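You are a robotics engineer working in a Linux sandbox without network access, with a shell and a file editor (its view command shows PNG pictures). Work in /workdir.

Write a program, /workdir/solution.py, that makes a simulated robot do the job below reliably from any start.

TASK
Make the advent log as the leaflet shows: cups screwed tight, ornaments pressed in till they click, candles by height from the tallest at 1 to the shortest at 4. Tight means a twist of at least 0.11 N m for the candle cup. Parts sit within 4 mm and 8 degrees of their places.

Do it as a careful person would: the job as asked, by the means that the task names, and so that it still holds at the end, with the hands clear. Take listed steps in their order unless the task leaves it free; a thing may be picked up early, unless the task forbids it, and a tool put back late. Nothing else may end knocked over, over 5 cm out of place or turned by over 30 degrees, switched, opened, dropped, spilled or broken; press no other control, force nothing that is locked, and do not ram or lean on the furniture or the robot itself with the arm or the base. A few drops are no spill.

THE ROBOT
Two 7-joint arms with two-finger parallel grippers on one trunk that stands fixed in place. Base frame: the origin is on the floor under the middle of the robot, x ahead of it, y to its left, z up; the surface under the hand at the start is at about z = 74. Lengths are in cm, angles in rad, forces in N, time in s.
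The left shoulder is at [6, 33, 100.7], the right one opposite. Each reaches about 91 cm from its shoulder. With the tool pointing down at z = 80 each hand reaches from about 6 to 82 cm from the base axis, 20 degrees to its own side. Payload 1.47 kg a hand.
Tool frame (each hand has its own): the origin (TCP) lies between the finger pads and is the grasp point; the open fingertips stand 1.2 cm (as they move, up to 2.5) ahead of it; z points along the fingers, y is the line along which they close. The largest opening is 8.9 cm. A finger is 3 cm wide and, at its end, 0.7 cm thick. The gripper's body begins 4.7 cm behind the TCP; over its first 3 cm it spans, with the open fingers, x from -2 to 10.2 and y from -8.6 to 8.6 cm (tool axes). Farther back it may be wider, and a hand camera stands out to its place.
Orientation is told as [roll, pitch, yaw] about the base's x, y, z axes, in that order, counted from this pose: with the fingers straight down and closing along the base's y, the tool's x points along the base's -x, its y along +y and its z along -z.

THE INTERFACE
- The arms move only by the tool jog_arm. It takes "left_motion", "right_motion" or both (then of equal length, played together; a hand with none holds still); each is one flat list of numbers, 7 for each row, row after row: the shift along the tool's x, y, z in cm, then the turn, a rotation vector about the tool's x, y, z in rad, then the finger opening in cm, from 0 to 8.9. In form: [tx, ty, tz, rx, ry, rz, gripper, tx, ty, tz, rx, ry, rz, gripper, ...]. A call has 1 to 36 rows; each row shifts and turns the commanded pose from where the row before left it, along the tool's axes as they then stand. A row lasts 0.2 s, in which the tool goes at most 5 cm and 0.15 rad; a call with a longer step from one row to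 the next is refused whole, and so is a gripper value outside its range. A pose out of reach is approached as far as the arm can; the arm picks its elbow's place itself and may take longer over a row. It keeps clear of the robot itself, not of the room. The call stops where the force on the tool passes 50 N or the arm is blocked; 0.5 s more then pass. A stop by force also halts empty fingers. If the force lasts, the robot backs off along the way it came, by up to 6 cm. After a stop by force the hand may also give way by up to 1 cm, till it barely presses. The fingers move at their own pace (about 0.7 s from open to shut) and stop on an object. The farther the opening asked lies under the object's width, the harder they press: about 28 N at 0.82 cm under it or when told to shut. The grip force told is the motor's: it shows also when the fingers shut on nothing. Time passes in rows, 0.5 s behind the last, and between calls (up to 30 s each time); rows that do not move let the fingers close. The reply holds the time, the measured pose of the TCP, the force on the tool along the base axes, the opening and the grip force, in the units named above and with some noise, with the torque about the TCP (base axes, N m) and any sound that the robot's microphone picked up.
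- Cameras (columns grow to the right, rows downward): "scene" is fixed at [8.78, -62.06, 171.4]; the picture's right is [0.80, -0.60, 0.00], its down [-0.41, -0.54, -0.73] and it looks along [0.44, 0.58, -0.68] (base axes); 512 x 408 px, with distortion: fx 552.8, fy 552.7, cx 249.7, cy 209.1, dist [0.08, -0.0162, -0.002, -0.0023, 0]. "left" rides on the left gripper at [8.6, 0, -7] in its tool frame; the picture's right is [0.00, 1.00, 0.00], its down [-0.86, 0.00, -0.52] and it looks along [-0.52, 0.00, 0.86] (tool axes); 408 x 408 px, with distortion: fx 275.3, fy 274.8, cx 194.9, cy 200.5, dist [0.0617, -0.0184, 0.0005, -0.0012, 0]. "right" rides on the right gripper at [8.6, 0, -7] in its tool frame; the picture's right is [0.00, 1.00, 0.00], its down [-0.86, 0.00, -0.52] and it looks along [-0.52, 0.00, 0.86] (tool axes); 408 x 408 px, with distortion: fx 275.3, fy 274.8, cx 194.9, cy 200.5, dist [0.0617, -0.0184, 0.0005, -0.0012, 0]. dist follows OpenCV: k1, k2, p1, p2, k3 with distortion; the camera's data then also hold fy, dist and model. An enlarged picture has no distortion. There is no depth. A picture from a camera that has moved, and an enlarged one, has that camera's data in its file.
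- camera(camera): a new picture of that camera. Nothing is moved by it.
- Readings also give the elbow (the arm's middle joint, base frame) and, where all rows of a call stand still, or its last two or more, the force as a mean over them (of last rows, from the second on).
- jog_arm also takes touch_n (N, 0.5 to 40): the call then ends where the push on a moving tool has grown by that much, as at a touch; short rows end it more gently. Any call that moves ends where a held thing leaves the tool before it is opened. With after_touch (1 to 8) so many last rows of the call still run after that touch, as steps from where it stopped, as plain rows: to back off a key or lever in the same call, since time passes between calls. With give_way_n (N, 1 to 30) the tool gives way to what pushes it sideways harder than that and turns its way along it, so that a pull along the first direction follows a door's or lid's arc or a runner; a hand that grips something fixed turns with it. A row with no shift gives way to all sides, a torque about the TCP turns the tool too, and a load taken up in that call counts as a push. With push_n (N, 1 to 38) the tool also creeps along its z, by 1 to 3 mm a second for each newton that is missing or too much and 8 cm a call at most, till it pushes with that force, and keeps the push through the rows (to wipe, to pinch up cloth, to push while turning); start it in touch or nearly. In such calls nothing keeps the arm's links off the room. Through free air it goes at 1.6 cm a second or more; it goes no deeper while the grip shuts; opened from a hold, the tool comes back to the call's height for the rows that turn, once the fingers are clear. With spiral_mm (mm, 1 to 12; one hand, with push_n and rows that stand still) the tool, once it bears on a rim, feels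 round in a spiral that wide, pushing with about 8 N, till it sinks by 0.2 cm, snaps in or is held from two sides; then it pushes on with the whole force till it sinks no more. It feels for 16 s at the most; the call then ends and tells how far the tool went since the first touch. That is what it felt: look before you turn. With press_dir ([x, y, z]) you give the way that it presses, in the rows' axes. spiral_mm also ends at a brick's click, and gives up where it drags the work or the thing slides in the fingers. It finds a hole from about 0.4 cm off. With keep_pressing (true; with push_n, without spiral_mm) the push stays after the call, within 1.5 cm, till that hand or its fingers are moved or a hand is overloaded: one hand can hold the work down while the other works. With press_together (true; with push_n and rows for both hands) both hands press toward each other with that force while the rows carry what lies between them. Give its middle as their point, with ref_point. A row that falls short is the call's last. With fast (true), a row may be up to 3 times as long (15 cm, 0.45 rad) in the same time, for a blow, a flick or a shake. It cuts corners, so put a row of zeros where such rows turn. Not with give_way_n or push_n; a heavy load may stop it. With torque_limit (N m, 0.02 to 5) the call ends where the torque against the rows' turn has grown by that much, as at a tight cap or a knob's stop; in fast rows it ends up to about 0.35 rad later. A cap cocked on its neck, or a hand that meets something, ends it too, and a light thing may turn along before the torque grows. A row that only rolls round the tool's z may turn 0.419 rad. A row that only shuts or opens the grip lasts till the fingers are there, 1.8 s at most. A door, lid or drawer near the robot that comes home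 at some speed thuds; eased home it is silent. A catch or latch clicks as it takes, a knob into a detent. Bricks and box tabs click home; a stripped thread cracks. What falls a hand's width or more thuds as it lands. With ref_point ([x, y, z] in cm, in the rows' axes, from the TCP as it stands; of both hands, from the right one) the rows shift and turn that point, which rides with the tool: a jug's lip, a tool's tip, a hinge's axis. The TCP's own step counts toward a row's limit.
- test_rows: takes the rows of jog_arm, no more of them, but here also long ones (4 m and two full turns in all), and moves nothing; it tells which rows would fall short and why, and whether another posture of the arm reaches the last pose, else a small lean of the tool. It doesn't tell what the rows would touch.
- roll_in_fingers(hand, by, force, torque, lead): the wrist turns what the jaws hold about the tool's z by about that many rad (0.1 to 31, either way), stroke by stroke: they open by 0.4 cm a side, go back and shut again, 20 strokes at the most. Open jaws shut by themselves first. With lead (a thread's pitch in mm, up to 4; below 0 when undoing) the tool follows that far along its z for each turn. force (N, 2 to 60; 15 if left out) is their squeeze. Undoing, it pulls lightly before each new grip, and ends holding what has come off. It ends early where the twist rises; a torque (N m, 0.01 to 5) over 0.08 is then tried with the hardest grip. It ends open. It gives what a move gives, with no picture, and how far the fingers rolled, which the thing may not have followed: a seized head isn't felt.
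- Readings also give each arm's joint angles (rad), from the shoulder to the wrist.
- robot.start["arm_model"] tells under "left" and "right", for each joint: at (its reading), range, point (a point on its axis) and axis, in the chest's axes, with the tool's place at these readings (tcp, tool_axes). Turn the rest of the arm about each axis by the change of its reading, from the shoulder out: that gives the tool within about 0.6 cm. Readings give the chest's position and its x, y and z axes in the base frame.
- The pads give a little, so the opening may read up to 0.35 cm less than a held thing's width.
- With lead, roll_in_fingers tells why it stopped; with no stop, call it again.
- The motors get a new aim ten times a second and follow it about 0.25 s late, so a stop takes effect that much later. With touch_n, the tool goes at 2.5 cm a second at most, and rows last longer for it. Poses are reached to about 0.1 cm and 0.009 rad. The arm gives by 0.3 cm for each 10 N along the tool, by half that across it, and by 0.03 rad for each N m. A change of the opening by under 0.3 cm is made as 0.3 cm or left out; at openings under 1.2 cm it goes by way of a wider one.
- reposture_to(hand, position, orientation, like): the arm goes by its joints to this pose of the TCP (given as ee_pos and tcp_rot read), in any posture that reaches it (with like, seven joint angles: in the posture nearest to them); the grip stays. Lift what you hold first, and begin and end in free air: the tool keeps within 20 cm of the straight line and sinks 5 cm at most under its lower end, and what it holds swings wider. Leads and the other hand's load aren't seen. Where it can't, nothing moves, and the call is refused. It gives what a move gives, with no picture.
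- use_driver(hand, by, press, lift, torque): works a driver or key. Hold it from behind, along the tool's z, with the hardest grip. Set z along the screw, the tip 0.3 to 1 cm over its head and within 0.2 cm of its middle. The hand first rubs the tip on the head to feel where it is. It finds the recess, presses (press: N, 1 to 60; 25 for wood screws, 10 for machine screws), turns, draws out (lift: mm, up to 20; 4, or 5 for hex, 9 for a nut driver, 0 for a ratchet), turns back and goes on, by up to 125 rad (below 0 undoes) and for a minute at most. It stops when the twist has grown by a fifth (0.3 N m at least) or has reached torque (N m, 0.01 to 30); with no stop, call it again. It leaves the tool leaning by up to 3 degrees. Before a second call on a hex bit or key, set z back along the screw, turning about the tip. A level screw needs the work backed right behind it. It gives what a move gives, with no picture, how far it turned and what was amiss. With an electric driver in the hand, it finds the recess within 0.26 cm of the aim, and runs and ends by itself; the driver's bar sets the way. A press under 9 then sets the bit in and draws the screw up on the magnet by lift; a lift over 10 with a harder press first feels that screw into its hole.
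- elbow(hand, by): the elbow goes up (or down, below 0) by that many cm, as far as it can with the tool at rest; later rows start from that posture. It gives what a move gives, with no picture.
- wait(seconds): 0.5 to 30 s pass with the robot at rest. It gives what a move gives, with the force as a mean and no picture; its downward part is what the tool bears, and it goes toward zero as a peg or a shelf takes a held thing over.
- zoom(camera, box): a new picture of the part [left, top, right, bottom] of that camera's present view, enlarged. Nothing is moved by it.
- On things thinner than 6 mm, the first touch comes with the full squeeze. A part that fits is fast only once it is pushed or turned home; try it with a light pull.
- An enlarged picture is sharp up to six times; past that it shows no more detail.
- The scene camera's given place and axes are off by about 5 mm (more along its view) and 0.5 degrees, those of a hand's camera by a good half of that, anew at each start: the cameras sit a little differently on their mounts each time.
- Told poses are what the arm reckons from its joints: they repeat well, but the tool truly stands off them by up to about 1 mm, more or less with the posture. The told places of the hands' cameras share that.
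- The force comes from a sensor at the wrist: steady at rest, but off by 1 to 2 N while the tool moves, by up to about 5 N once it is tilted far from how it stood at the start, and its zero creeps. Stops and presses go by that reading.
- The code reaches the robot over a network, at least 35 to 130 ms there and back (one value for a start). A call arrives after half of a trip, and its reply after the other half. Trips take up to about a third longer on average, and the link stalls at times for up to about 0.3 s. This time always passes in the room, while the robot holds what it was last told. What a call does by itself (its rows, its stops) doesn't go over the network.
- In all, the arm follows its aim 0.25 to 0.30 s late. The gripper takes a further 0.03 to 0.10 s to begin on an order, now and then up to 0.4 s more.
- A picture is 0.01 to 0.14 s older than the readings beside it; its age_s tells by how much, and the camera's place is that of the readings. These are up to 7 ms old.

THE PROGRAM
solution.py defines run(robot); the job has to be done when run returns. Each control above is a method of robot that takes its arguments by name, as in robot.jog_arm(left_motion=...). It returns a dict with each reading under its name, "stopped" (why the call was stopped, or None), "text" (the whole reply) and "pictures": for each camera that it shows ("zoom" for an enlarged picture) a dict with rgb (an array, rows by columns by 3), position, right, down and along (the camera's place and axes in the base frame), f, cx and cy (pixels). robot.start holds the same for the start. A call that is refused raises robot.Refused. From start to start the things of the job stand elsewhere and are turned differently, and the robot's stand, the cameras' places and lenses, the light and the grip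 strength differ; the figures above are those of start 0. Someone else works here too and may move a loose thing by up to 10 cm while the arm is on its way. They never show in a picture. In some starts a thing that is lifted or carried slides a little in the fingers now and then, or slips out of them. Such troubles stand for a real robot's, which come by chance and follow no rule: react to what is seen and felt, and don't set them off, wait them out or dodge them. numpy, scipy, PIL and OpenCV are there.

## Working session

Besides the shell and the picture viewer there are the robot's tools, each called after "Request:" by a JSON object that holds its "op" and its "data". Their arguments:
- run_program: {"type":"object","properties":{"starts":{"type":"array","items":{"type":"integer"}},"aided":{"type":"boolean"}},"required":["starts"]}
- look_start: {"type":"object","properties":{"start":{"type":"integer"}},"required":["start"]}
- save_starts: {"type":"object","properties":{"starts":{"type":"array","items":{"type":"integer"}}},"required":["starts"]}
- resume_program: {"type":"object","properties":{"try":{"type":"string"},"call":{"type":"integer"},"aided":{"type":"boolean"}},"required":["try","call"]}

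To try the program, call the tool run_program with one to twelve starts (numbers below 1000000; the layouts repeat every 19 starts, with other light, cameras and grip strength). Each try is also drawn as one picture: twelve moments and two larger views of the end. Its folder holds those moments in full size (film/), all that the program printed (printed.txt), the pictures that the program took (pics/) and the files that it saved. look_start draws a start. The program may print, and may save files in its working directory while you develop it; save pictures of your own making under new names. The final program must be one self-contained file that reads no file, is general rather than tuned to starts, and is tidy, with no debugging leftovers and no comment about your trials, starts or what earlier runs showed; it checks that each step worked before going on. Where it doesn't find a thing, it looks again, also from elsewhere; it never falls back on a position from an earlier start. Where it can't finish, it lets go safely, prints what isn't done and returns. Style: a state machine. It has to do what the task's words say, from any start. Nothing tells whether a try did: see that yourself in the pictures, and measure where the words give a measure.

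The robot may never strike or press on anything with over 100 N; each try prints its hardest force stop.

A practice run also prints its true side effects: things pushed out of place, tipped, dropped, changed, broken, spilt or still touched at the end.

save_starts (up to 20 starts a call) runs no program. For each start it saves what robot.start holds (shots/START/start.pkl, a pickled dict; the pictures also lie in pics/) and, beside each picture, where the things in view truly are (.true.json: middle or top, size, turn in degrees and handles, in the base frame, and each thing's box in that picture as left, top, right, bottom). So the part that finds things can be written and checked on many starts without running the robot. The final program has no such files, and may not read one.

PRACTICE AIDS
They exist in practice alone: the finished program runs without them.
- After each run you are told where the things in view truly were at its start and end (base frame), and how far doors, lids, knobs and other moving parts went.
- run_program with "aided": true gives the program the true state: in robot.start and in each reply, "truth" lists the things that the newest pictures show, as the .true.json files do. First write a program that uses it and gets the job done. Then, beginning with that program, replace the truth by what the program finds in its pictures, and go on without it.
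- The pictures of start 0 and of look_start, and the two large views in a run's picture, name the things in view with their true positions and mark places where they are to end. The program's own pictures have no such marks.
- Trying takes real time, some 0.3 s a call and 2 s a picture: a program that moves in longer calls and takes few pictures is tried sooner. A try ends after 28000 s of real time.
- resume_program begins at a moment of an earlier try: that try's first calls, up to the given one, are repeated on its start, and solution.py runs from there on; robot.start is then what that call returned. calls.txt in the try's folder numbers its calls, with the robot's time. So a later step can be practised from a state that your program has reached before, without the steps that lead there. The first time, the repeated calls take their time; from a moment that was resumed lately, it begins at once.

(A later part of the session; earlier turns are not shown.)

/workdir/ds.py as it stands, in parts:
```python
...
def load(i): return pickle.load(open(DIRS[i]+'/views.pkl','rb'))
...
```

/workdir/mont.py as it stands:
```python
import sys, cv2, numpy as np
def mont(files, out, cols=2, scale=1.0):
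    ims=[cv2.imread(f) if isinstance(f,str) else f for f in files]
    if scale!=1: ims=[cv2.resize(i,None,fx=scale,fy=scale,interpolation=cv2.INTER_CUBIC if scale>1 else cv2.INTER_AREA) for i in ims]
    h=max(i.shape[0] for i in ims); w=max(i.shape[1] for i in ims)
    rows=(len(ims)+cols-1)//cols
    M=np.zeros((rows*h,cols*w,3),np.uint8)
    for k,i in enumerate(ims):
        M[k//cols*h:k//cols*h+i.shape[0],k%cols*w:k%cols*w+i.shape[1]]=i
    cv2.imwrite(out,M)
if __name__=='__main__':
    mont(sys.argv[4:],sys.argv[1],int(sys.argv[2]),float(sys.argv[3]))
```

```bash
cd /workdir; grep -v '^      #' runs/020_start227/dbg.txt | awk '/PLAN toadstool/{f=1} f' | grep -vE '^    [a-z]|log n' | cut -c1-230 | head -90; cat dlib.py t13.py t18.py
```

```text
  PLAN toadstool [ 61. -20.  78.] 0 right -> SLOT [56.9 -7.6 77.9] lean 0 w 3.28 hold [0.   0.   4.19] cost 0.6 = 0.6 0.0 0.0
APPROACH t=1028 cpu=86
  confirm d41 toadstool moved [-0.07 -0.02  0.  ] c [ 60.73 -19.97  76.85] err [-0.07  0.03  0.05] tilt 0.0 true 0 [7.22 7.39]
GRASP t=1039 cpu=86
CARRY t=1046 cpu=86
ALIGN t=1048 cpu=86
  inhand d42 toadstool foot moved [-0.24  0.02 -0.04] axis [2.57 0.84] yaw -0.6 c [56.75 -7.57 82.63] err [-0.25  0.03 -0.07] tilt 2.7 true 0 [17.15 21.71]
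  inhand d43 toadstool foot moved [-0.22  0.03 -0.04] axis [2.33 0.79] yaw -0.6 c [56.77 -7.56 82.63] err [-0.23  0.04 -0.07] tilt 2.5 true 0 [17.3  21.91]
  inhand d44 toadstool foot moved [-0.18  0.04 -0.04] axis [2.02 0.73] yaw -0.4 c [56.79 -7.55 82.63] err [-0.21  0.05 -0.07] tilt 2.2 true 0 [17.44 22.14]
LOWER t=1072 cpu=90
RELEASE t=1123 cpu=90
  confirm d45 toadstool moved [-0.05 -0.07  0.  ] c [56.68 -7.66 80.3 ] err [-0.22 -0.06 -0.1 ] tilt 0.0 true 2 [7.11 7.32]
CHOOSE t=1126 cpu=90
PRESS t=1126 cpu=90
  confirm d46 toadstool moved [ 0.02 -0.01  0.  ] c [56.7  -7.67 80.3 ] err [-0.2  -0.07 -0.1 ] tilt 0.0 true 2 [7.07 7.22]
CHOOSE t=1143 cpu=90
  PLAN toadstool [ 74. -25.  75.] 178 right -> lie [ 40.  -19.9  78.7] lean 130 w 3.28 hold [1.08 0.   1.38] cost 10.2 = 4.5 4.4 1.2
APPROACH t=1143 cpu=91
  confirm d47 toadstool NONE [2.19 4.74]
  !! approach Trouble('the toadstool is not where it was')
RECOVER t=1151 cpu=92
SURVEY t=1151 cpu=92
  log [56.86  0.24 78.5 ] 0.4 boards 2 leaflet [78.85 -0.65 74.  ] parts 13 [(array([ 0.09, -0.21,  0.26]), array([-0.36,  0.2 ,  0.1 ])), (array([ 0.12,  0.44, -0.09]), array([-0.16,  0.12, -0.11]))]
CHOOSE t=1197 cpu=99
  examine d48 toadstool c [ 73.96 -25.03  76.36] err [-0.04 -0.03  0.06] tilt 178.6 true 180 [10.07 11.3 ]
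NUDGE t=1213 cpu=100
SURVEY t=1238 cpu=107
  log [56.86  0.24 78.5 ] 0.5 boards 2 leaflet [78.7 -0.8 74. ] parts 13 [(array([ 0.09, -0.21,  0.26]), array([-0.36,  0.2 ,  0.1 ])), (array([ 0.12,  0.44, -0.09]), array([-0.16,  0.12, -0.11]))]
CHOOSE t=1283 cpu=115
  examine d49 toadstool c [ 74.28 -21.1   76.39] err [ 0.08 -0.1   0.09] tilt 172.4 true 180 [ 8.84 11.23]
  PLAN toadstool [ 74. -21.  75.] 172 right -> lie [ 41.6 -21.6  76.1] lean 160 w 3.28 hold [0.68 0.   1.33] cost 8.1 = 3.8 0.8 3.5
APPROACH t=1298 cpu=116
  confirm d50 toadstool moved [-0.26  0.42 -0.03] c [ 74.17 -20.92  76.34] err [-0.03  0.08  0.04] tilt 178.8 true 180 [5.81 6.06]
GRASP t=1304 cpu=117
CARRY t=1311 cpu=117
LOWER t=1315 cpu=117
RELEASE t=1318 cpu=117
CHOOSE t=1322 cpu=117
  examine d51 toadstool c [ 40.45 -19.49  75.72] err [ 0.05  0.01 -0.08] tilt 99.3 true 99 [11.74 13.03]
  PLAN toadstool [ 39. -19.  76.] 99 right -> SLOT [56.8  8.  77.9] lean 55 w 3.28 hold [2.03 0.   3.77] cost 7.3 = 3.7 1.2 2.2
APPROACH t=1328 cpu=118
  confirm d52 toadstool moved [-0.01  0.01  0.01] c [ 40.44 -19.48  75.71] err [ 0.04  0.02 -0.09] tilt 99.8 true 99 [6.57 7.22]
GRASP t=1333 cpu=118
CARRY t=1340 cpu=118
ALIGN t=1346 cpu=118
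  inhand d53 toadstool foot moved [ 0.23 -0.16  0.15] axis [-3.28  1.97] yaw 0.3 c [56.81  7.96 82.76] err [-0.19 -0.14 -0.24] tilt 3.8 true 9 [13.68 15.25]
  inhand d54 toadstool foot moved [ 0.36 -0.13  0.21] axis [-5.34  1.32] yaw -0.3 c [56.86  7.96 82.82] err [-0.14 -0.14 -0.18] tilt 5.5 true 9 [19.03 22.24]
  inhand d55 toadstool foot moved [0.31 0.05 0.32] axis [-4.22 -2.08] yaw -0.6 c [56.85  8.   82.93] err [-0.15 -0.1  -0.07] tilt 4.7 true 9 [23.13 26.98]
  !! align Trouble('the toadstool sits too badly in the fingers')
RECOVER t=1366 cpu=121
SURVEY t=1382 cpu=121
  log [56.87  0.24 78.5 ] 0.4 boards 2 leaflet [78.85 -0.8  74.  ] parts 13 [(array([ 0.09, -0.21,  0.26]), array([-0.36,  0.2 ,  0.1 ])), (array([ 0.12,  0.44, -0.09]), array([-0.16,  0.12, -0.11]))]
CHOOSE t=1427 cpu=128
  examine d56 toadstool c [ 40.42 -19.17  75.77] err [-0.08  0.13 -0.03] tilt 99.3 true 99 [11.47 12.3 ]
  PLAN toadstool [ 39. -18.  76.] 99 right -> SLOT [56.8  8.  77.9] lean 55 w 3.28 hold [1.62 0.   3.48] cost 7.1 = 2.8 1.7 2.2
APPROACH t=1441 cpu=129
  confirm d57 toadstool moved [-0.01 -0.02 -0.05] c [ 40.39 -19.21  75.77] err [-0.11  0.09 -0.03] tilt 98.3 true 99 [4.77 5.42]
GRASP t=1449 cpu=130
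CARRY t=1456 cpu=130
ALIGN t=1465 cpu=130
  inhand d58 toadstool foot moved [ 0.32 -0.43  0.13] axis [-6.39  5.94] yaw 0.2 c [57.08  7.73 82.83] err [ 0.08 -0.07  0.03] tilt 8.8 true 1 [16.11 21.43]
  inhand d59 toadstool foot moved [ 0.38 -0.53  0.18] axis [-7.25  7.5 ] yaw 0.8 c [57.1   7.69 82.87] err [ 0.1  -0.01  0.07] tilt 10.5 true 1 [17.16 23.55]
  inhand d60 toadstool foot moved [ 0.43 -0.55  0.21] axis [-7.8   8.23] yaw 0.3 c [57.13  7.7  82.88] err [ 0.13 -0.1   0.08] tilt 11.4 true 1 [22.14 29.03]
LOWER t=1485 cpu=133
ALIGN t=1554 cpu=133
  inhand d61 toadstool foot moved [ 0.08 -0.11  0.07] axis [-1.09  2.7 ] yaw 0.5 c [56.93  7.89 82.7 ] err [ 0.13 -0.11  0.1 ] tilt 2.9 true 12 [16.33 20.98]
LOWER t=1567 cpu=134
RELEASE t=1641 cpu=134
  confirm d62 toadstool NONE [-1.99  5.18]
  !! release Trouble('the toadstool did not stay where it was put')
RECOVER t=1644 cpu=134
from dev import *
import json,os
K={k.name:k for k in KIT}
def unpack(t):
    l,b,fl,P=t
    return Scene(Pose(*l),[Pose(*x) for x in b],Pose(*fl),[Part(K[n],Pose(p,R)) for n,p,R in P])
def load_scene(f): return unpack(pickle.load(open(f,'rb')))
def dload(run,start,n):
    D_='runs/%03d_start%d/'%(run,start); d=pickle.load(open(D_+'d%03d.pkl'%n,'rb')); V=[]
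    for v in d['views']:
        if len(v)>5: pic=dict(v[5]); pic['rgb']=cv2.imdecode(pic['rgb'],1)
        else:
            Z=[int(l.split()[0]) for l in open(D_+'calls.txt') if 'zoom' in l]; F=sorted(glob.glob(D_+'pics/*_zoom.png'),key=lambda f:int(os.path.basename(f).split('_')[0]))
            f=F[Z.index(v[0])][:-4] if v[0] in Z and Z.index(v[0])<len(F) else ''
            if not os.path.exists(f+'.png'): return None
            pic=json.load(open(f+'.json')); pic['rgb']=cv2.imread(f+'.png')[...,::-1]
        V.append(View(pic,Camera(v[1],Pose(v[2],v[3])),v[4].astype(float)))
    sc=unpack(d['scene']); k=K[d['kind']]; poses=[q and Pose(*q) for q in d['poses']]
    return k,poses,V,sc,d['truth']
def bench_at(start,sc):
    b=Bench(FakeRobot(start)); b.scene=sc
    for a in b.arms: a.q=a.home; a.pose=a.aim=a.tool_at(a.q)
    return b
from dev import *
for i in map(int,sys.argv[1:]):
    sc=scene_of(i); rb=FakeRobot(i); arms=[Arm(rb,h) for h in HANDS]; t0=time.time()
    print('layout',i,sc.log.p[:2])
    for fam in ('cup','cone','toadstool','star','candle'):
        for step in range(12):
            todo=[p for p in sc.parts if p.kind.family==fam and not any(s.part is p for s in sc.slots)]
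            if not todo: break
            PL=[Planner(sc,{a:Room(sc.solids(p)) for a in arms},p) for p in sorted(todo,key=lambda p:-p.tilt)]
            best=next((t for level in range(4) for pl in PL if (t:=pl.best(level))),None)
            if not best:
                for pl in PL: print('   NONE',fam,pl.part.middle.round(),round(np.degrees(pl.part.tilt)),[(k.arm.hand,np.unique(np.degrees(k.holds.lean[np.isfinite(k.cost).any(1)]).round()).tolist()) for k in pl.start])
                for p in todo: sc.parts.remove(p)
                break
            p=best.part; H=best.pick.holds; g=best.goal
            if len(sys.argv)==2 or p.tilt>.1 or H.lean[best.take[0]]>.3 or best.cost>6 or not g.slot: print('  ',p.kind.name,p.middle.round(),round(np.degrees(p.tilt)),best.pick.arm.hand,'->','SLOT' if g.slot else 'hole' if g.depth else 'up' if g.pose.axis[2]>.9 else 'lie',g.pose.p[:2].round(),'lean',round(np.degrees(H.lean[best.take[0]])),'w',H.width[best.take[0]],'cost %.1f = %.1f %.1f %.1f'%(best.cost,H.cost[best.take],best.pick.cost[best.take],best.place.cost[best.put]))
            p.pose=left_at(best).pose
            if g.slot: g.slot.part=p; p.pose=sc.seat(g.slot)
    print('   %.1f s'%(time.time()-t0))
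from dev import *
for i,name,xy in ((6,'cone',(78,-30)),(14,'cone',(49,-8)),(12,'star',(69,-15)),(10,'star',(70,-5)),(17,'cup',(80,-16)),(1,'cone',(53,-20)),(15,'star',(74,-19))):
    sc=scene_of(i); b=Bench(FakeRobot(i)); b.scene=sc
    if name!='cup': sc.parts=[p for p in sc.parts if p.kind is not CUP]
    p=min((p for p in sc.parts if p.kind.name==name),key=lambda p:np.linalg.norm(p.middle[:2]-xy))
    t=time.time(); n=best_nudge(b.rooms(p),p); t1=time.time()
    pl=Planner(sc,b.rooms(p),p); r=next(((l,round(x.cost,1)) for l in range(4) if (x:=pl.best(l))),None)
    print(i,name,p.middle,n and (n.cost,n.arm.hand,n.tool(UP*fingertip(0)),n.tool.axis,n.stroke),'%.1f'%(t1-t),r,'%.1f'%(time.time()-t1))
```

```bash
cd /workdir; R=runs/020_start227; python3 mont.py /tmp/o.png 1 0.85 $R/d044*.jpg $R/d055*.jpg $R/d060*.jpg $R/d061*.jpg; cat src/e_find.py
```

```text
# ---------------------------------------------------------------- finding the parts

COLOURS = ('brass', 'red', 'brown', 'pale', 'peg')
VOXEL = 0.5


def read_colours(view, scene, point=None, held=False):
    """Stores for each colour where the view shows it (228), shows none of it (28) or cannot tell (128).

    In a view of the part at one point the other parts are known, so their colours count as ground."""
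    def closed(image, cm):
        size = int(cm * scale / 2) * 2 + 3
        return cv2.morphologyEx(image, cv2.MORPH_CLOSE, cv2.getStructuringElement(cv2.MORPH_ELLIPSE, (size, size)))

    pose, known = view.pose, point is not None
    if point is None:
        point = pose.p + pose.axis * (pose.p[2] - TABLE) / max(-pose.axis[2], 0.5)
    scale = view.scale(point)
    maps, clear = view.colours(max(0.8, 0.035 * scale)), 1 - view.robot_mask(view.f / scale - 4 if held else np.inf)
    dark_sides, log_face, view.log_mask = view.blank(), view.blank(), view.blank()
    for board in scene.board_solids:
        view.paint(dark_sides, board.pose(grid(*[(-h, h) for h in board.half + 0.1])))
        view.paint(dark_sides, board.pose(grid(*[(-h, h) for h in board.half[:2] - 0.25], [board.half[2]])), 0)
    view.paint(view.log_mask, log_corners(scene.log))
    view.paint(log_face, scene.log(lathe((0, LOG_RADIUS - 0.9))))
    dark_sides = (dark_sides | view.log_mask) > log_face
    brass, red, brown = maps['brass'], closed(maps['red'], 0.5), closed(maps['brown'] * ~dark_sides, 0.5)
    ground, brown = np.clip(1 - brass - red - brown, 0, 1) * clear, brown * clear
    bright = ground * np.clip(1 - maps['black'] - np.where(dark_sides, closed(maps['brown'], 0.5), maps['brown']), 0, 1)
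    light = cv2.GaussianBlur(view.rgb[..., 0].astype(np.float32), (0, 0), 1.0)
    peg = maps['tan'] * np.maximum(ramp(light / (closed(light, 0.9) + 1), 0.85, 0.7), closed(1 - maps['tan'], 0.9))
    stem = 2 * maps['stem'] - 1 if known else 2 * maps['pale'] + maps['wood'] - 1
    if held:
        ground = np.clip(1 - brass - red, 0, 1) * clear
    layers = (brass - ground - known * red, red - ground - known * brass,
              brown - bright * (1 - maps['pale']) - known * np.maximum(brass, red),
              (ground if held else bright) * stem, (ground if held else bright) * (2 * peg - 1))
    view.evidence = {colour: (100 * np.clip(layer, -1, 1) + 128.5).astype(np.uint8)
                     for colour, layer in zip(COLOURS, layers)}
    return view


def visible_pieces(kind, pose, scene):
    """The part's pieces in the room, less what is sunk in a hole; scene is None for a part in the air."""
    sunk = scene.floor_under(pose.p, 0.3) - pose.p[2] if scene and pose.axis[2] > 0.95 else 0.0
    sunk = sunk if sunk < 1.6 else 0.0
    return [(colour, pose(np.maximum(corners, [-9, -9, sunk]))) for colour, corners in kind.pieces
            if corners[:, 2].max() > sunk + 0.3]


def outline(view, pieces):
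    """For each piece: its colour, and points of the part's outline with their outward normals in the picture."""
    hulls, spacing, eye = [], max(0.25 * view.scale(pieces[0][1][0]), 3), view.pose
    for colour, corners in pieces:
        uv = view.project(corners, eye)
        order = cv2.convexHull(uv.astype(np.float32), returnPoints=False)[:, 0]
        order = np.append(order, order[0])
        edges = np.diff(uv[order], axis=0)
        hulls.append((colour, corners[order], uv[order], unit(edges[:, ::-1] * [1, -1]), np.hypot(*edges.T) + 1e-9))
    for k, (colour, corners, uv, normals, lengths) in enumerate(hulls):
        ends = np.cumsum(lengths)
        along = np.arange(spacing / 2, ends[-1], spacing)
        edge = np.searchsorted(ends, along)
        back = ((ends[edge] - along) / lengths[edge])[:, None]
        pixels = uv[edge] * back + uv[edge + 1] * (1 - back)
        free = np.ones(len(edge), bool)
        for _, _, other, walls, _ in hulls[:k] + hulls[k + 1:]:
            free &= (pixels @ walls.T - np.sum(other[:-1] * walls, 1)).max(1, initial=-1) > 0.1
        if free.any():
            yield colour, (corners[edge] * back + corners[edge + 1] * (1 - back))[free], normals[edge[free]]


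def hidden_by(platforms, points, eye):
    """Which points lie behind the top of a board or of the log."""
    hidden = np.zeros(len(points), bool)
    for solid in platforms:
        below = solid.pose.p[2] + solid.half[-1] - points[:, 2]
        if below.max() > 0.01:
            crossing = points + (eye - points) * (below / (eye[2] - points[:, 2]))[:, None]
            hidden |= (below > 0.01) & (solid.distance(crossing) < 0.15)
    return hidden


def edge_misses(view, pieces, reach, platforms):
    """Outline points, the direction in space in which each is measured, its miss in cm and its weight."""
    eye, scale = view.pose, view.scale(pieces[0][1][0])
    step = max(reach * scale / 8, 0.6)
    steps = np.arange(-11, 12) * step
    edges = list(outline(view, pieces))
    if not edges:
        return np.zeros((0, 8))
    profiles = np.vstack([view.sample(view.evidence[colour], view.project(points, eye)[:, None]
                                      + steps[:, None] * normals[:, None], 128) for colour, points, normals in edges])
    points, normals = (np.vstack([edge[k] for edge in edges]) for k in (1, 2))
    sums = np.cumsum(profiles - 128.0, 1) / 300
    inside, outside = sums[:, 3:-3] - sums[:, :-6], sums[:, 6:] - sums[:, 3:-3]
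    contrast, each = inside - outside, np.arange(len(points))
    best = np.argmax(contrast[:, 1:-1] - 0.03 * abs(np.arange(-7, 8)), 1) + 1
    a, b, c = (contrast[each, best + k] for k in (-1, 0, 1))
    miss = (best - 7.5 + np.clip((c - a) / (2 * np.maximum(2 * b - a - c, 0.05)), -1, 1)) * step
    weight = np.clip(np.minimum(inside[each, best], -outside[each, best]), 0, 1) * ~hidden_by(platforms, points, eye.p)
    ways = np.c_[normals, -np.sum(normals * (view.project(points, eye) - view.centre), 1) / view.f] @ eye.R.T
    return np.c_[points, ways, miss * ((points - eye.p) @ eye.axis) / view.f, weight / (0.03 + 1 / scale) ** 2]


FREE, UPRIGHT = np.array([20, 20, 20, 40, 40, 40.0]), np.array([20, 20, 1e9, 1e9, 1e9, 40])
REACHES = (0.7, 0.7, 0.5, 0.4, 0.3, 0.2, 0.2)


def fit_part(kind, pose, views, scene, stiffness=FREE, reaches=REACHES, trust=0.0):
    """Moves the pose till the part's outline lies on the colour edges of all views; trust holds it back."""
    platforms, first = scene.platforms if scene else [], pose
    for reach in reaches:
        pieces = visible_pieces(kind, pose, scene)
        rows = np.vstack([edge_misses(view, pieces, reach, platforms) for view in views])
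        middle, corners = pose(UP * kind.body), np.vstack([corners for _, corners in pieces])
        lowest = corners[corners[:, 2].argmin()]
        if scene and abs(gap := scene.floor_under(middle) + 0.03 - lowest[2]) < 0.7:
            rows = np.vstack([rows, [*lowest, *UP, gap, 4000]])
        miss = rows[:, 6]
        J = np.c_[rows[:, 3:6], np.cross(rows[:, :3] - middle, rows[:, 3:6])]
        x, pull = np.zeros(6), trust * np.r_[first(UP * kind.body) - middle, rotvec_of(first.R @ pose.R.T)]
        for softness in (1.0, 0.4, 0.25):
            weight = rows[:, 7] / (1 + ((miss - J @ x) / (softness * reach)) ** 2)
            x = np.linalg.solve(J.T @ (J * weight[:, None]) + np.diag(stiffness + trust), J.T @ (weight * miss) + pull)
        pose = pose.turned(x[3:], middle).shifted(x[:3])
    return pose


def support(views, kind, pose, scene):
    """Over all views, in cm2: the part's area that shows its colours less what shows none; the area that tells."""
    middle, pieces = pose(UP * kind.body), visible_pieces(kind, pose, scene)
    total = np.zeros(2)
    for view in views:
        labels, eye = view.blank(), view.pose
        for colour, corners in pieces if (eye.p - middle) @ pose.axis > 0 else pieces[::-1]:
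            view.paint(labels, corners, COLOURS.index(colour) + 1)
        x, y, w, h = cv2.boundingRect(labels)
        window = np.s_[y:y + h, x:x + w]
        for colour, share in ((kind.colour, 1.0), ('pale', 0.4 if scene else 0.8), ('peg', 0.0 if scene else 0.8)):
            seen = (view.evidence[colour][window] - 128.0) * (labels[window] == COLOURS.index(colour) + 1) / 100
            if middle[2] < LOG_TOP:
                seen = np.maximum(seen, view.log_mask[window] - 1.0)
            total += np.array([seen.sum(), np.abs(seen).sum()]) * share / view.scale(middle) ** 2
    return total


def convincing(seen, area=1.5, share=0.55):
    agrees, tells = seen
    return agrees > max(share * tells, area)


def plausibility(kind, pose, scene):
    """1 for a part that rests on something, less for one that floats or is sunk into something."""
    corners = np.vstack([corners for _, corners in visible_pieces(kind, pose, scene)])
    gap = min(corners[:, 2].min() - TABLE, *(solid.distance(corners).min() for solid in scene.platforms))
    return 1 / (1 + max(abs(gap) - 0.35, 0))


def fit_lying(kind, pose, views, scene):
    """Fits a part in any pose; gives its support, weighed by how plausible the pose is, and the pose."""
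    pose = fit_part(kind, pose, views, scene)
    return support(views, kind, pose, scene) * [plausibility(kind, pose, scene), 1], pose


def fit_standing(kind, pose, views, scene):
    """The same for each way in which the part could stand upright there, on something or in a hole."""
    middle = pose(UP * kind.body)
    floors = {scene.floor_under(middle, margin) for margin in (-0.5, 1.0)}
    depths = {'cup': [0], 'candle': [0, CUP_FLOOR]}.get(kind.family, [PEG_LENGTH, kind.loose])
    for floor, depth in itertools.product(floors, depths):
        foot = floor + depth if kind in CANDLES and floor == LOG_TOP else floor - depth
        if foot >= TABLE and abs(foot + kind.body - middle[2]) < 1.8:
            fitted = fit_part(kind, flat(*middle[:2], foot, yaw_of(pose)), views, scene, UPRIGHT)
            yield support(views, kind, fitted, scene) * [1.08 if depth else 1.04, 1], fitted


def fit_held(kind, pose, views, tool):
    """Fits a part in the fingers, where it may have turned between the pads or slid; gives its support and pose."""
    def fitted(guess, reaches, trust):
        fit = fit_part(kind, guess, views, None, reaches=reaches, trust=trust)
        return support(views, kind, fit, None), fit

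    def merit(fit):
        return fit[0][0] * (1 - 0.15 * angle_between(fit[1].axis, pose.axis))

    pivot = pose(UP * np.clip(pose.inverse()(tool(UP * 1.5))[2], 0, kind.length - 1))
    guesses = [pose.turned(tool.R @ (roll, swing, 0), pivot) for roll, swing in grid(span(0.4, 0.4), span(0.6, 0.3))]
    guesses += [pose.shifted(-UP * slide) for slide in (0.7, -0.7, 1.4)]
    rough = sorted((fitted(guess, (1.0, 0.7, 0.7, 0.5), 50) for guess in guesses), key=merit)
    moved, unmoved = max((fitted(fit, REACHES, 50) for _, fit in rough[-3:]), key=merit), fitted(pose, REACHES, 500)
    return moved if merit(moved) > 1.05 * merit(unmoved) else unmoved


def resting_turns(kind):
    """Ways in which the part may stand, lie or lean."""
    degrees = {'cup': (40, 86, 135, 180), 'cone': (45, 78, 105, 140), 'toadstool': (35, 70, 99, 127, 157, 180),
               'star': (55, 78, 93), 'candle': (75, 90)}[kind.family]
    spins = np.radians((0, 45, 90, 135)) if kind is STAR else (0,)
    count = 24 if kind.family in ('star', 'candle') else 12
    headings = np.linspace(0, 2 * np.pi, count, endpoint=False)
    turns = [leaning(0, heading) for heading in (headings[:count // 2] if kind is STAR else [0])]
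    turns += [leaning(math.radians(tilt), heading, spin) for tilt in degrees for spin in spins
              for heading in (headings if tilt < 180 else [0])]
    return np.array(turns)


def inner_points(kind):
    """Points that fill the part's coloured body, from its middle."""
    points = grid(span(2.5, VOXEL), span(2.5, VOXEL), np.arange(VOXEL / 2, kind.length, VOXEL))
    inside = np.min([solid.distance(points) for solid in kind.solids], 0) < -0.15
    lowest = min(corners[:, 2].min() for colour, corners in kind.pieces if colour == kind.colour)
    return points[inside & (points[:, 2] > lowest)] - UP * kind.body


class Votes:
    """For each small cube over the table, how well the views agree that it has a part's colour."""

    def __init__(self, views, scene):
        self.origin = np.append(WORK_AREA[0], TABLE + VOXEL / 2)
        heights = self.origin[2] + np.arange(36) * VOXEL
        agree = tell = 0
        for view in views:
            high = np.dstack([view.evidence[colour] for colour in COLOURS[:3]]).astype(np.int16) - 128
            low = np.where(view.log_mask[..., None], np.maximum(high, 0), high)
            seen = np.array([view.on_plane(low if z < LOG_TOP else high, *area_plane(z), VOXEL) for z in heights])
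            agree, tell = agree + seen, tell + np.abs(seen)
        self.volume = ((3 * agree - tell) / (2 * tell + np.float32(200))).transpose(3, 2, 1, 0)
        lumps = uniform_filter(np.maximum(self.volume, 0), (0, 3, 3, 3))
        self.seeds = np.argwhere(lumps > 0.25)
        self.strengths = lumps[tuple(self.seeds.T)]
        self.places = self.origin + self.seeds[:, 1:] * VOXEL
        for solid in scene.platforms + scene.leaflet_solids:
            self.clear(solid, 0.0)

    def clear(self, solid, margin):
        gone = solid.distance(self.places) < margin
        self.strengths[gone] = 0
        self.volume[tuple(self.seeds[gone].T)] = 0

    def best(self, colours):
        """The colour and place of the strongest lump of these colours, and its strength."""
        strengths = self.strengths * np.isin(self.seeds[:, 0], [COLOURS.index(colour) for colour in colours])
        if not strengths.any():
            return None, None, 0
        k = strengths.argmax()
        return COLOURS[self.seeds[k, 0]], self.places[k], strengths[k]

    def climb(self, kind, seed):
        """The poses near the seed in which the part takes in most votes."""
        volume, turns = self.volume[COLOURS.index(kind.colour)], resting_turns(kind)
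        filling = inner_points(kind)
        shapes = filling[::len(filling) // 70 | 1] @ turns.transpose(0, 2, 1) / VOXEL
        middles = np.tile((seed - self.origin) / VOXEL, (len(turns), 1))
        for _ in range(14):
            moves = np.concatenate([np.tile(np.vstack([[0, 0, 0], np.eye(3), -np.eye(3)]), (len(turns), 1, 1)),
                                    turns[:, None, :, 2] * [[2], [-2]]], 1)
            index = np.round((middles[:, None] + moves)[:, :, None] + shapes[:, None]).astype(int)
            inside = np.clip(index, 0, np.array(volume.shape) - 1)
            votes = np.where(index[..., 2] < 0, -0.5, volume[inside[..., 0], inside[..., 1], inside[..., 2]]).sum(2)
            if not votes.argmax(1).any():
                break
            middles += moves[np.arange(len(turns)), votes.argmax(1)]
        return [Pose(self.origin + middles[k] * VOXEL - turns[k][:, 2] * kind.body, turns[k])
                for k in np.argsort(-votes.max(1))[:5 if kind is STAR else 1]]


def best_pose(kind, guesses, views, scene):
    """Fits the part from each guess, then from the other resting turns that look best; (support, pose)."""
    def best():
        return max(fits, key=lambda fit: fit[0][0])

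    def merit(pose):
        return -support(views, kind, pose, scene)[0] * plausibility(kind, pose, scene)

    fits = [fit_lying(kind, pose, views, scene) for pose in guesses]
    if kind.family not in ('star', 'candle'):
        middle = best()[1](UP * kind.body)
        others = sorted((Pose(middle - R[:, 2] * kind.body, R) for R in resting_turns(kind)), key=merit)
        others = sorted((fit_part(kind, pose, views, scene, FREE, (1.0, 0.7)) for pose in others[:10]), key=merit)
        fits += [fit_lying(kind, pose, views, scene) for pose in others[:2]]
    pose = best()[1]
    if kind is CUP or (kind.family in ('cone', 'candle') and abs(pose.axis[2]) < 0.8):
        fits.append(fit_lying(kind, pose.turned(pose.R[:, 0] * np.pi, pose(UP * kind.body)), views, scene))
    fits += fit_standing(kind, pose, views, scene)
    return best()


def silhouette(view, part):
    mask = view.blank()
    for _, corners in part.kind.pieces:
        view.paint(mask, part.pose(corners), grow=1)
    return mask > 0


def explain_away(part, view, in_front=None):
    """Takes a part's own pixels out of a view, so that they count for no other, nor against one that it hides.

    A part that is known to be in front of it keeps its pixels."""
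    mask = silhouette(view, part) & ~silhouette(view, in_front) if in_front else silhouette(view, part)
    for colour, image in view.evidence.items():
        image[mask & np.where(image < 128, not in_front, colour in (part.kind.colour, 'brown'))] = 128


def may_hide(other, part, eye):
    points = part.pose(np.outer(np.linspace(0, part.kind.length, 5), UP))
    lines = points + unit(eye - points) * np.arange(0, 25, 0.7)[:, None, None]
    return min(solid.distance(lines).min() for solid in other.solids) < 1.4


def find_parts(views, scene, wanted, known=()):
    """Looks for the wanted kinds of parts, besides the known parts, in views from several places."""
    for view in views:
        read_colours(view, scene)
        for part in known:
            explain_away(part, view)
    votes, wanted, found = Votes(views, scene), list(wanted), []
    for solid in [solid for part in known for solid in part.solids]:
        votes.clear(solid, 0.5)
    for _ in range(80):
        colour, seed, strength = votes.best({kind.colour for kind in wanted})
        if strength < 0.25:
            break
        near = [view for view in views if view.shows(seed, 1.0)]
        if sum(view.sample(view.evidence[colour], view.project(seed)[None, None], 128) > 160 for view in near) >= 2:
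            kinds = [kind for kind in dict.fromkeys(wanted) if kind.colour == colour]
            fits = [(*best_pose(kind, votes.climb(kind, seed), near, scene), kind) for kind in kinds]
            seen, pose, kind = max(fits, key=lambda fit: fit[0][0])
            if convincing(seen, 7.0):
                found.append(Part(kind, pose))
                wanted.remove(kind)
                for view in views:
                    explain_away(found[-1], view)
                for solid in found[-1].solids:
                    votes.clear(solid, 0.7)
        votes.clear(rod(-1, 1, 1).moved(flat(*seed)), 0.0)
    return found
```

View /tmp/o.png

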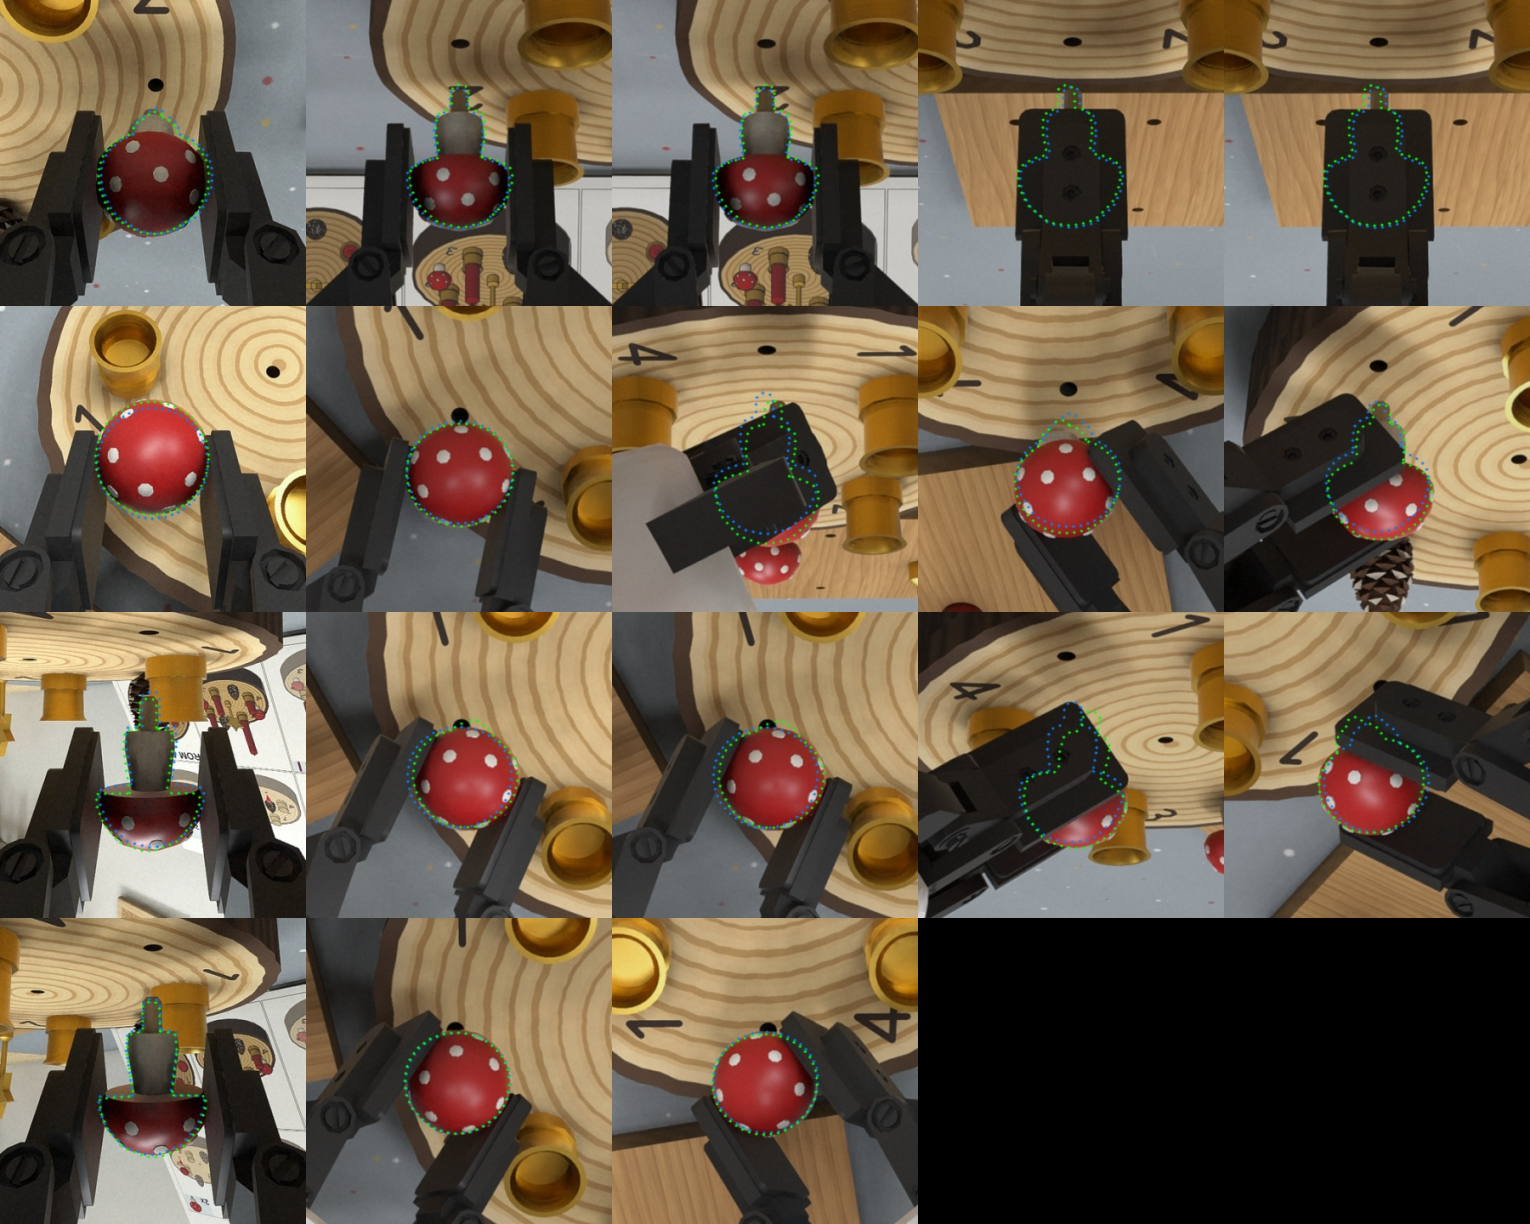

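```bash
cd /workdir; cat hl.py t32.py t33.py; python3 t33.py 20 "[(227,44),(227,55)]"
```

```text
from dlib import *
import re
def cases(runs,kinds=None):
  for run in runs:
    for d in sorted(glob.glob('runs/%03d_start*'%run)):
        st=int(d.split('start')[1]); L=open(d+'/dbg.txt').read()
        for f in sorted(glob.glob(d+'/d*_inhand_*.jpg')):
            if kinds and not any(x in f for x in kinds): continue
            n=int(os.path.basename(f)[1:4]); r=dload(run,st,n)
            if not r: continue
            k,poses,V,sc,T=r; b=bench_at(st%19,sc)
            tool=V[0].told@CAMERA_ON_TOOL.inverse(); dd=pickle.load(open(d+'/d%03d.pkl'%n,'rb'))
            if 'tools' in dd: tool=min((Pose(*x) for x in dd['tools']),key=lambda x:np.linalg.norm(x.p-tool.p))
            w=float(re.findall(r' w ([\d.]+)',L[:L.rindex('ALIGN',0,L.index('inhand d%d '%n))])[-1])
            yield (run,st,n),k,poses,V,b,T,tool,w
from hl import *
runs=[int(x) for x in sys.argv[1].split(',')]; kinds=sys.argv[2].split(',') if len(sys.argv)>2 else None
R=[]
for id,k,poses,V,b,T,tool,w in cases(runs,kinds):
    part=Part(k,poses[0]); t0=time.time()
    for v in V: mask_finger(b.read(v,part,held=True),tool,w)
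    seen,pose=fit_held(k,poses[0],V,tool)
    e,a,t=compare(Part(k,pose),T); e0,a0,_=compare(part,T); R.append((k.family,np.linalg.norm(e[:2]),abs(e[2]),abs(a),seen[0]/seen[1]))
    if not convincing(seen,3.0) or np.linalg.norm(e[:2])>.18 or abs(e[2])>.25 or abs(a)>4.5:
        print(id,k.name,len(V),seen.round(1),'err',e.round(2),'%.0f'%a,' prior',e0.round(2),'%.0f'%a0,'true',t['tilt'],'%.1fs'%(time.time()-t0))
    cv2.imwrite('/tmp/h_%d_%d.png'%id[1:],np.hstack([cv2.resize(draw(v,[Part(k,pose)]),(300,300)) for v in V[:2]]))
for f in sorted({r[0] for r in R}):
    a=np.array([r[1:] for r in R if r[0]==f]); print(f,len(a),'median',np.median(a,0),'mean',a.mean(0),'min share',a[:,3].min().round(2))
from hl import *
want=eval(sys.argv[2]); rows=[]
for id,k,poses,V,b,T,tool,w in cases([int(sys.argv[1])]):
    if id[1:] not in want: continue
    part=Part(k,poses[0])
    for v in V: mask_finger(b.read(v,part,held=True),tool,w)
    seen,pose=fit_held(k,poses[0],V,tool); ims=[]
    print(id,seen,support(V,k,fit_part(k,poses[0],V,None,trust=1200),None))
    for v in V[:2]:
        ims.append(cv2.resize(draw(v,[Part(k,pose)]),(300,300))); rgb=v.rgb
        v.rgb=np.dstack([v.evidence[k.colour]]*3); ims.append(cv2.resize(draw(v,[Part(k,pose)]),(300,300)))
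        v.rgb=np.dstack([v.evidence['peg'],v.evidence['pale'],v.evidence['pale']]); ims.append(cv2.resize(draw(v,[Part(k,pose)]),(300,300)))
    rows.append(np.hstack(ims))
cv2.imwrite('/tmp/o.png',np.vstack(rows))
(20, 227, 44) [17.412 22.113] [17.358 22.157]
(20, 227, 55) [23.061 27.018] [21.909 26.548]
```

View /tmp/o.png

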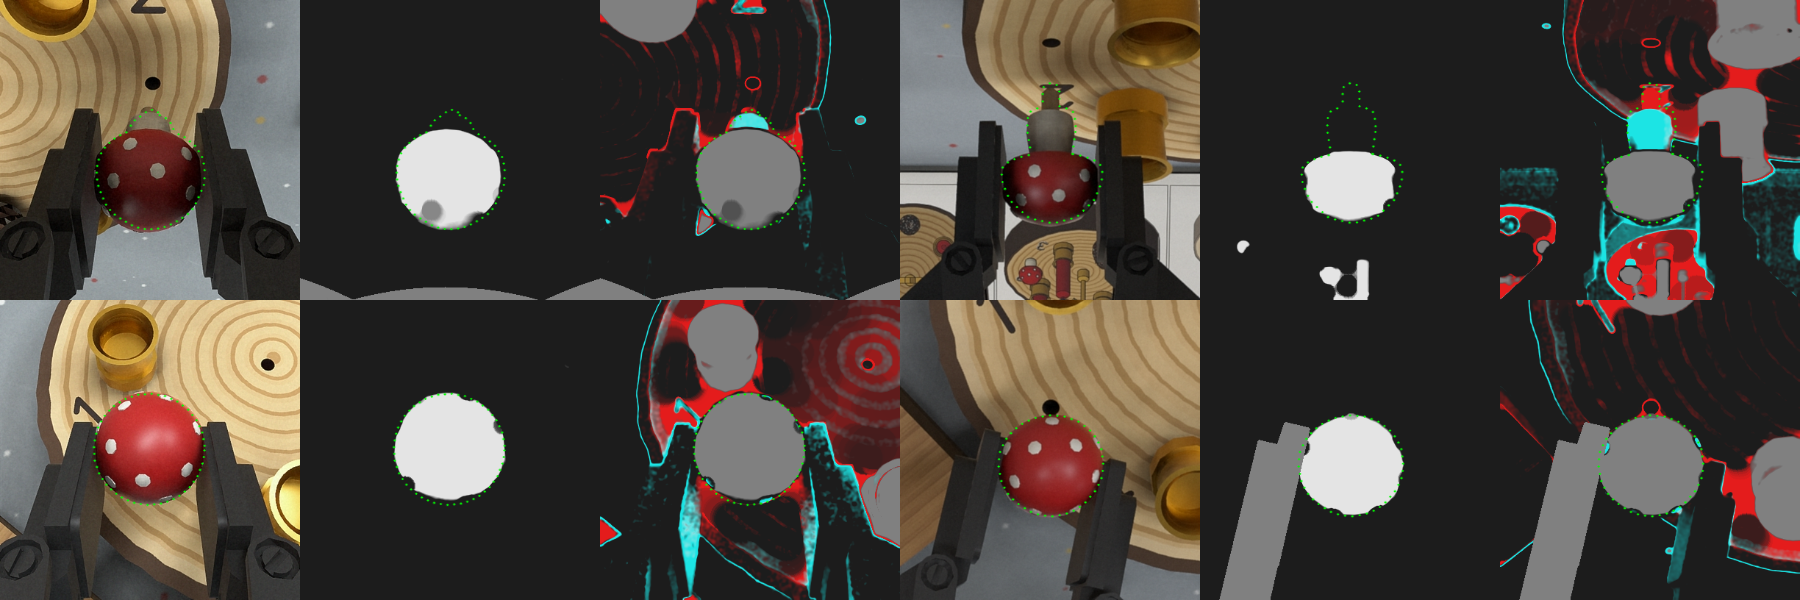

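```bash
cd /workdir; awk '/^LOWER t=1567/{f=1} f' runs/020_start227/dbg.txt | cut -c7-130 | tail -32; python3 -c "
import pickle
d=pickle.load(open('runs/020_start227/d061.pkl','rb')); print([t for t in d['truth'] if 'toad' in t['name'] or 'log s' in t['name']])"; grep -B12 -A1 'no free way' runs/020_start227/dbg.txt | cut -c1-200 | grep -E 'REF|!!|PLAN|ALIGN|rep' | head -30
```

```text
#1133 1615 jog r  [55.38, 8.95, 82.1] [  3. -41. -47.] F [-2.0, -1.1, 9.6] Tz -0.04 w 3.25   
#1134 1616 jog r  [55.39, 8.94, 82.09] [  3. -41. -47.] F [-0.4, 1.0, 1.5] Tz -0.01 w 3.25   
#1135 1617 jog r  [55.4, 8.94, 82.66] [  3. -41. -47.] F [-1.1, 1.0, 0.9] Tz 0.0 w 3.25   
#1136 1618 jog r  [55.6, 8.88, 82.6] [  2. -41. -46.] F [-0.8, 1.1, 1.0] Tz -0.03 w 3.25   
#1137 1619 jog r  [55.61, 8.88, 82.63] [  2. -41. -46.] F [-0.7, 0.8, 0.9] Tz -0.01 w 3.25   
#1138 1621 jog r {'touch_n': 2.5} [55.6, 8.86, 82.1] [  2. -41. -46.] F [-0.7, 0.9, 1.3] Tz 0.0 w 3.25  stopped in row 7 (ri
#1139 1622 jog r  [55.6, 8.86, 82.1] [  2. -42. -46.] F [-1.4, 0.7, 3.1] Tz -0.03 w 3.25   
#1140 1623 jog r  [55.6, 8.86, 82.1] [  2. -42. -46.] F [-2.0, 0.0, 4.9] Tz -0.02 w 3.25   
#1141 1624 jog r  [55.59, 8.85, 82.1] [  2. -42. -46.] F [-2.1, 0.0, 7.4] Tz 0.0 w 3.25   
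#1142 1625 jog r  [55.59, 8.84, 82.09] [  2. -42. -46.] F [-1.1, -0.7, 8.4] Tz -0.02 w 3.25   
#1143 1626 jog r  [55.66, 8.74, 82.03] [  3. -42. -46.] F [-0.5, 0.0, 8.9] Tz -0.02 w 3.25   
#1144 1626 jog r  [55.78, 8.64, 81.97] [  2. -42. -47.] F [-1.5, -2.6, 10.8] Tz 0.0 w 3.25   
#1145 1627 jog r  [55.78, 8.64, 81.97] [  2. -42. -47.] F [-0.5, 0.9, 1.8] Tz -0.03 w 3.25   
#1146 1628 jog r  [55.79, 8.66, 82.62] [  2. -42. -47.] F [-0.6, 0.9, 0.7] Tz -0.04 w 3.25   
#1147 1629 jog r  [55.94, 9.01, 82.61] [  2. -41. -46.] F [-0.9, 0.8, 0.7] Tz -0.02 w 3.25   
#1148 1631 jog r  [55.93, 9.0, 82.61] [  2. -41. -46.] F [-0.7, 0.8, 0.7] Tz -0.02 w 3.25   
#1149 1633 jog r {'touch_n': 2.5} [55.99, 9.07, 81.95] [  2. -42. -46.] F [-0.5, 1.1, 1.0] Tz -0.05 w 3.25  stopped in row 7
#1150 1634 jog r  [55.99, 9.07, 81.95] [  2. -42. -46.] F [-1.6, 0.3, 3.4] Tz 0.01 w 3.25   
#1151 1634 jog r  [55.99, 9.07, 81.95] [  2. -42. -46.] F [-1.8, -0.2, 5.2] Tz -0.03 w 3.25   
#1152 1635 jog r  [55.98, 9.05, 81.94] [  3. -41. -47.] F [-1.0, 0.4, 5.9] Tz 0.01 w 3.25   
#1153 1636 jog r  [56.0, 9.02, 81.92] [  3. -42. -47.] F [-1.0, -0.6, 8.3] Tz 0.0 w 3.25   
#1154 1637 jog r  [56.08, 8.9, 81.86] [  3. -42. -47.] F [0.6, 0.0, 8.2] Tz 0.0 w 3.25   
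#1155 1638 jog r  [56.15, 8.84, 81.8] [  3. -42. -47.] F [-0.4, -1.8, 9.3] Tz -0.05 w 3.25   
#1156 1639 jog r  [56.29, 8.66, 81.63] [  3. -42. -47.] F [0.9, -2.3, 9.3] Tz -0.03 w 3.25   
#1157 1640 jog r  [56.37, 8.52, 81.52] [  3. -42. -47.] F [1.3, -2.1, 8.6] Tz -0.03 w 3.25   
#1158 1641 jog r  [56.33, 8.52, 81.5] [  3. -42. -47.] F [-1.1, 0.8, 1.8] Tz -0.02 w 3.25   
E t=1641 cpu=134
#1159 1642 jog r  [56.33, 8.52, 81.49] [  3. -42. -47.] F [-1.1, 1.2, 1.1] Tz -0.01 w 4.76   
#1160 1644 jog r  [52.88, 11.75, 86.72] [  3. -42. -47.] F [-0.9, 0.8, 1.1] Tz 0.0 w 4.76   
irm d62 toadstool NONE [-1.99  5.18]
elease Trouble('the toadstool did not stay where it was put')
R t=1644 cpu=134
[{'name': 'log slice', 'centre': [56.9, 0.2, 76.6], 'size': [21.6, 21.6, 5.3], 'yaw': -89.0, 'tilt': 0, 'foot_top_z': [74.0, 79.3]}, {'name': 'wooden toadstool', 'centre': [56.9, -7.6, 79.8], 'size': [3.3, 3.3, 4.7], 'yaw': -73.0, 'tilt': 0, 'foot_top_z': [77.4, 82.1]}, {'name': 'wooden toadstool', 'centre': [56.8, 8.0, 82.6], 'size': [3.3, 3.3, 4.7], 'yaw': -52.0, 'tilt': 12, 'foot_top_z': [79.9, 85.3]}]
      #287 466 rep r  [69.18, -44.53, 83.2] [  0. -33.  97.] F [-0.3, 0.2, -0.8] Tz -0.03 w 4.36 ('q', array([-0.38,  1.  ,  0.02,  0.95,  0.49,  1.49,  0.97]))  
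      #292 475 rep r  [66.75, -40.49, 101.73] [  0. -33.  97.] F [-0.6, 0.3, -1.0] Tz -0.07 w 2.92 ('q', array([-0.35,  0.74,  0.04,  0.9 ,  0.5 ,  1.75,  1.16]))  
      #293 478 rep r  [39.46, -18.11, 79.63] [  0.  55. 105.] F [-1.7, 1.1, 0.5] Tz 0.16 w 2.92 ('q', array([ 0.84,  0.4 ,  0.01,  2.24, -0.79,  1.29,  2.71]))  
ALIGN t=478 cpu=31
      #296 482 rep l  [51.35, -8.61, 88.93] [   0.  -34. -135.] F [0.0, -1.2, 0.6] Tz -0.08 w 4.04 ('q', array([0.53, 0.67, 0.01, 1.38, 0.58, 1.3 , 1.11]))  
  !! align Trouble('no free way for the left arm')
      #364 565 rep r  [69.06, -44.4, 83.27] [  0. -33.  94.] F [-0.2, 0.2, -0.7] Tz -0.03 w 4.44 ('q', array([-0.37,  0.96,  0.01,  1.03,  0.51,  1.44,  0.99]))  
      #369 573 rep r  [68.79, -40.57, 89.66] [ -0. -33.  95.] F [-0.1, 0.2, -1.6] Tz -0.02 w 2.92 ('q', array([-0.32,  0.82,  0.02,  1.1 ,  0.52,  1.47,  1.06]))  
      #370 576 rep r  [40.56, -18.11, 89.61] [-0. 55. 75.] F [-1.1, 1.0, -0.3] Tz 0.15 w 2.92 ('q', array([ 0.72,  0.4 ,  0.01,  1.87, -0.48,  1.72,  2.71]))  
      #371 578 rep r  [40.57, -18.07, 79.61] [-0. 55. 75.] F [-1.1, 1.1, -0.2] Tz 0.16 w 2.92 ('q', array([ 0.71,  0.59,  0.  ,  1.9 , -0.48,  1.53,  2.79]))  
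ALIGN t=578 cpu=45
  !! align Trouble('no free way for the left arm')
```

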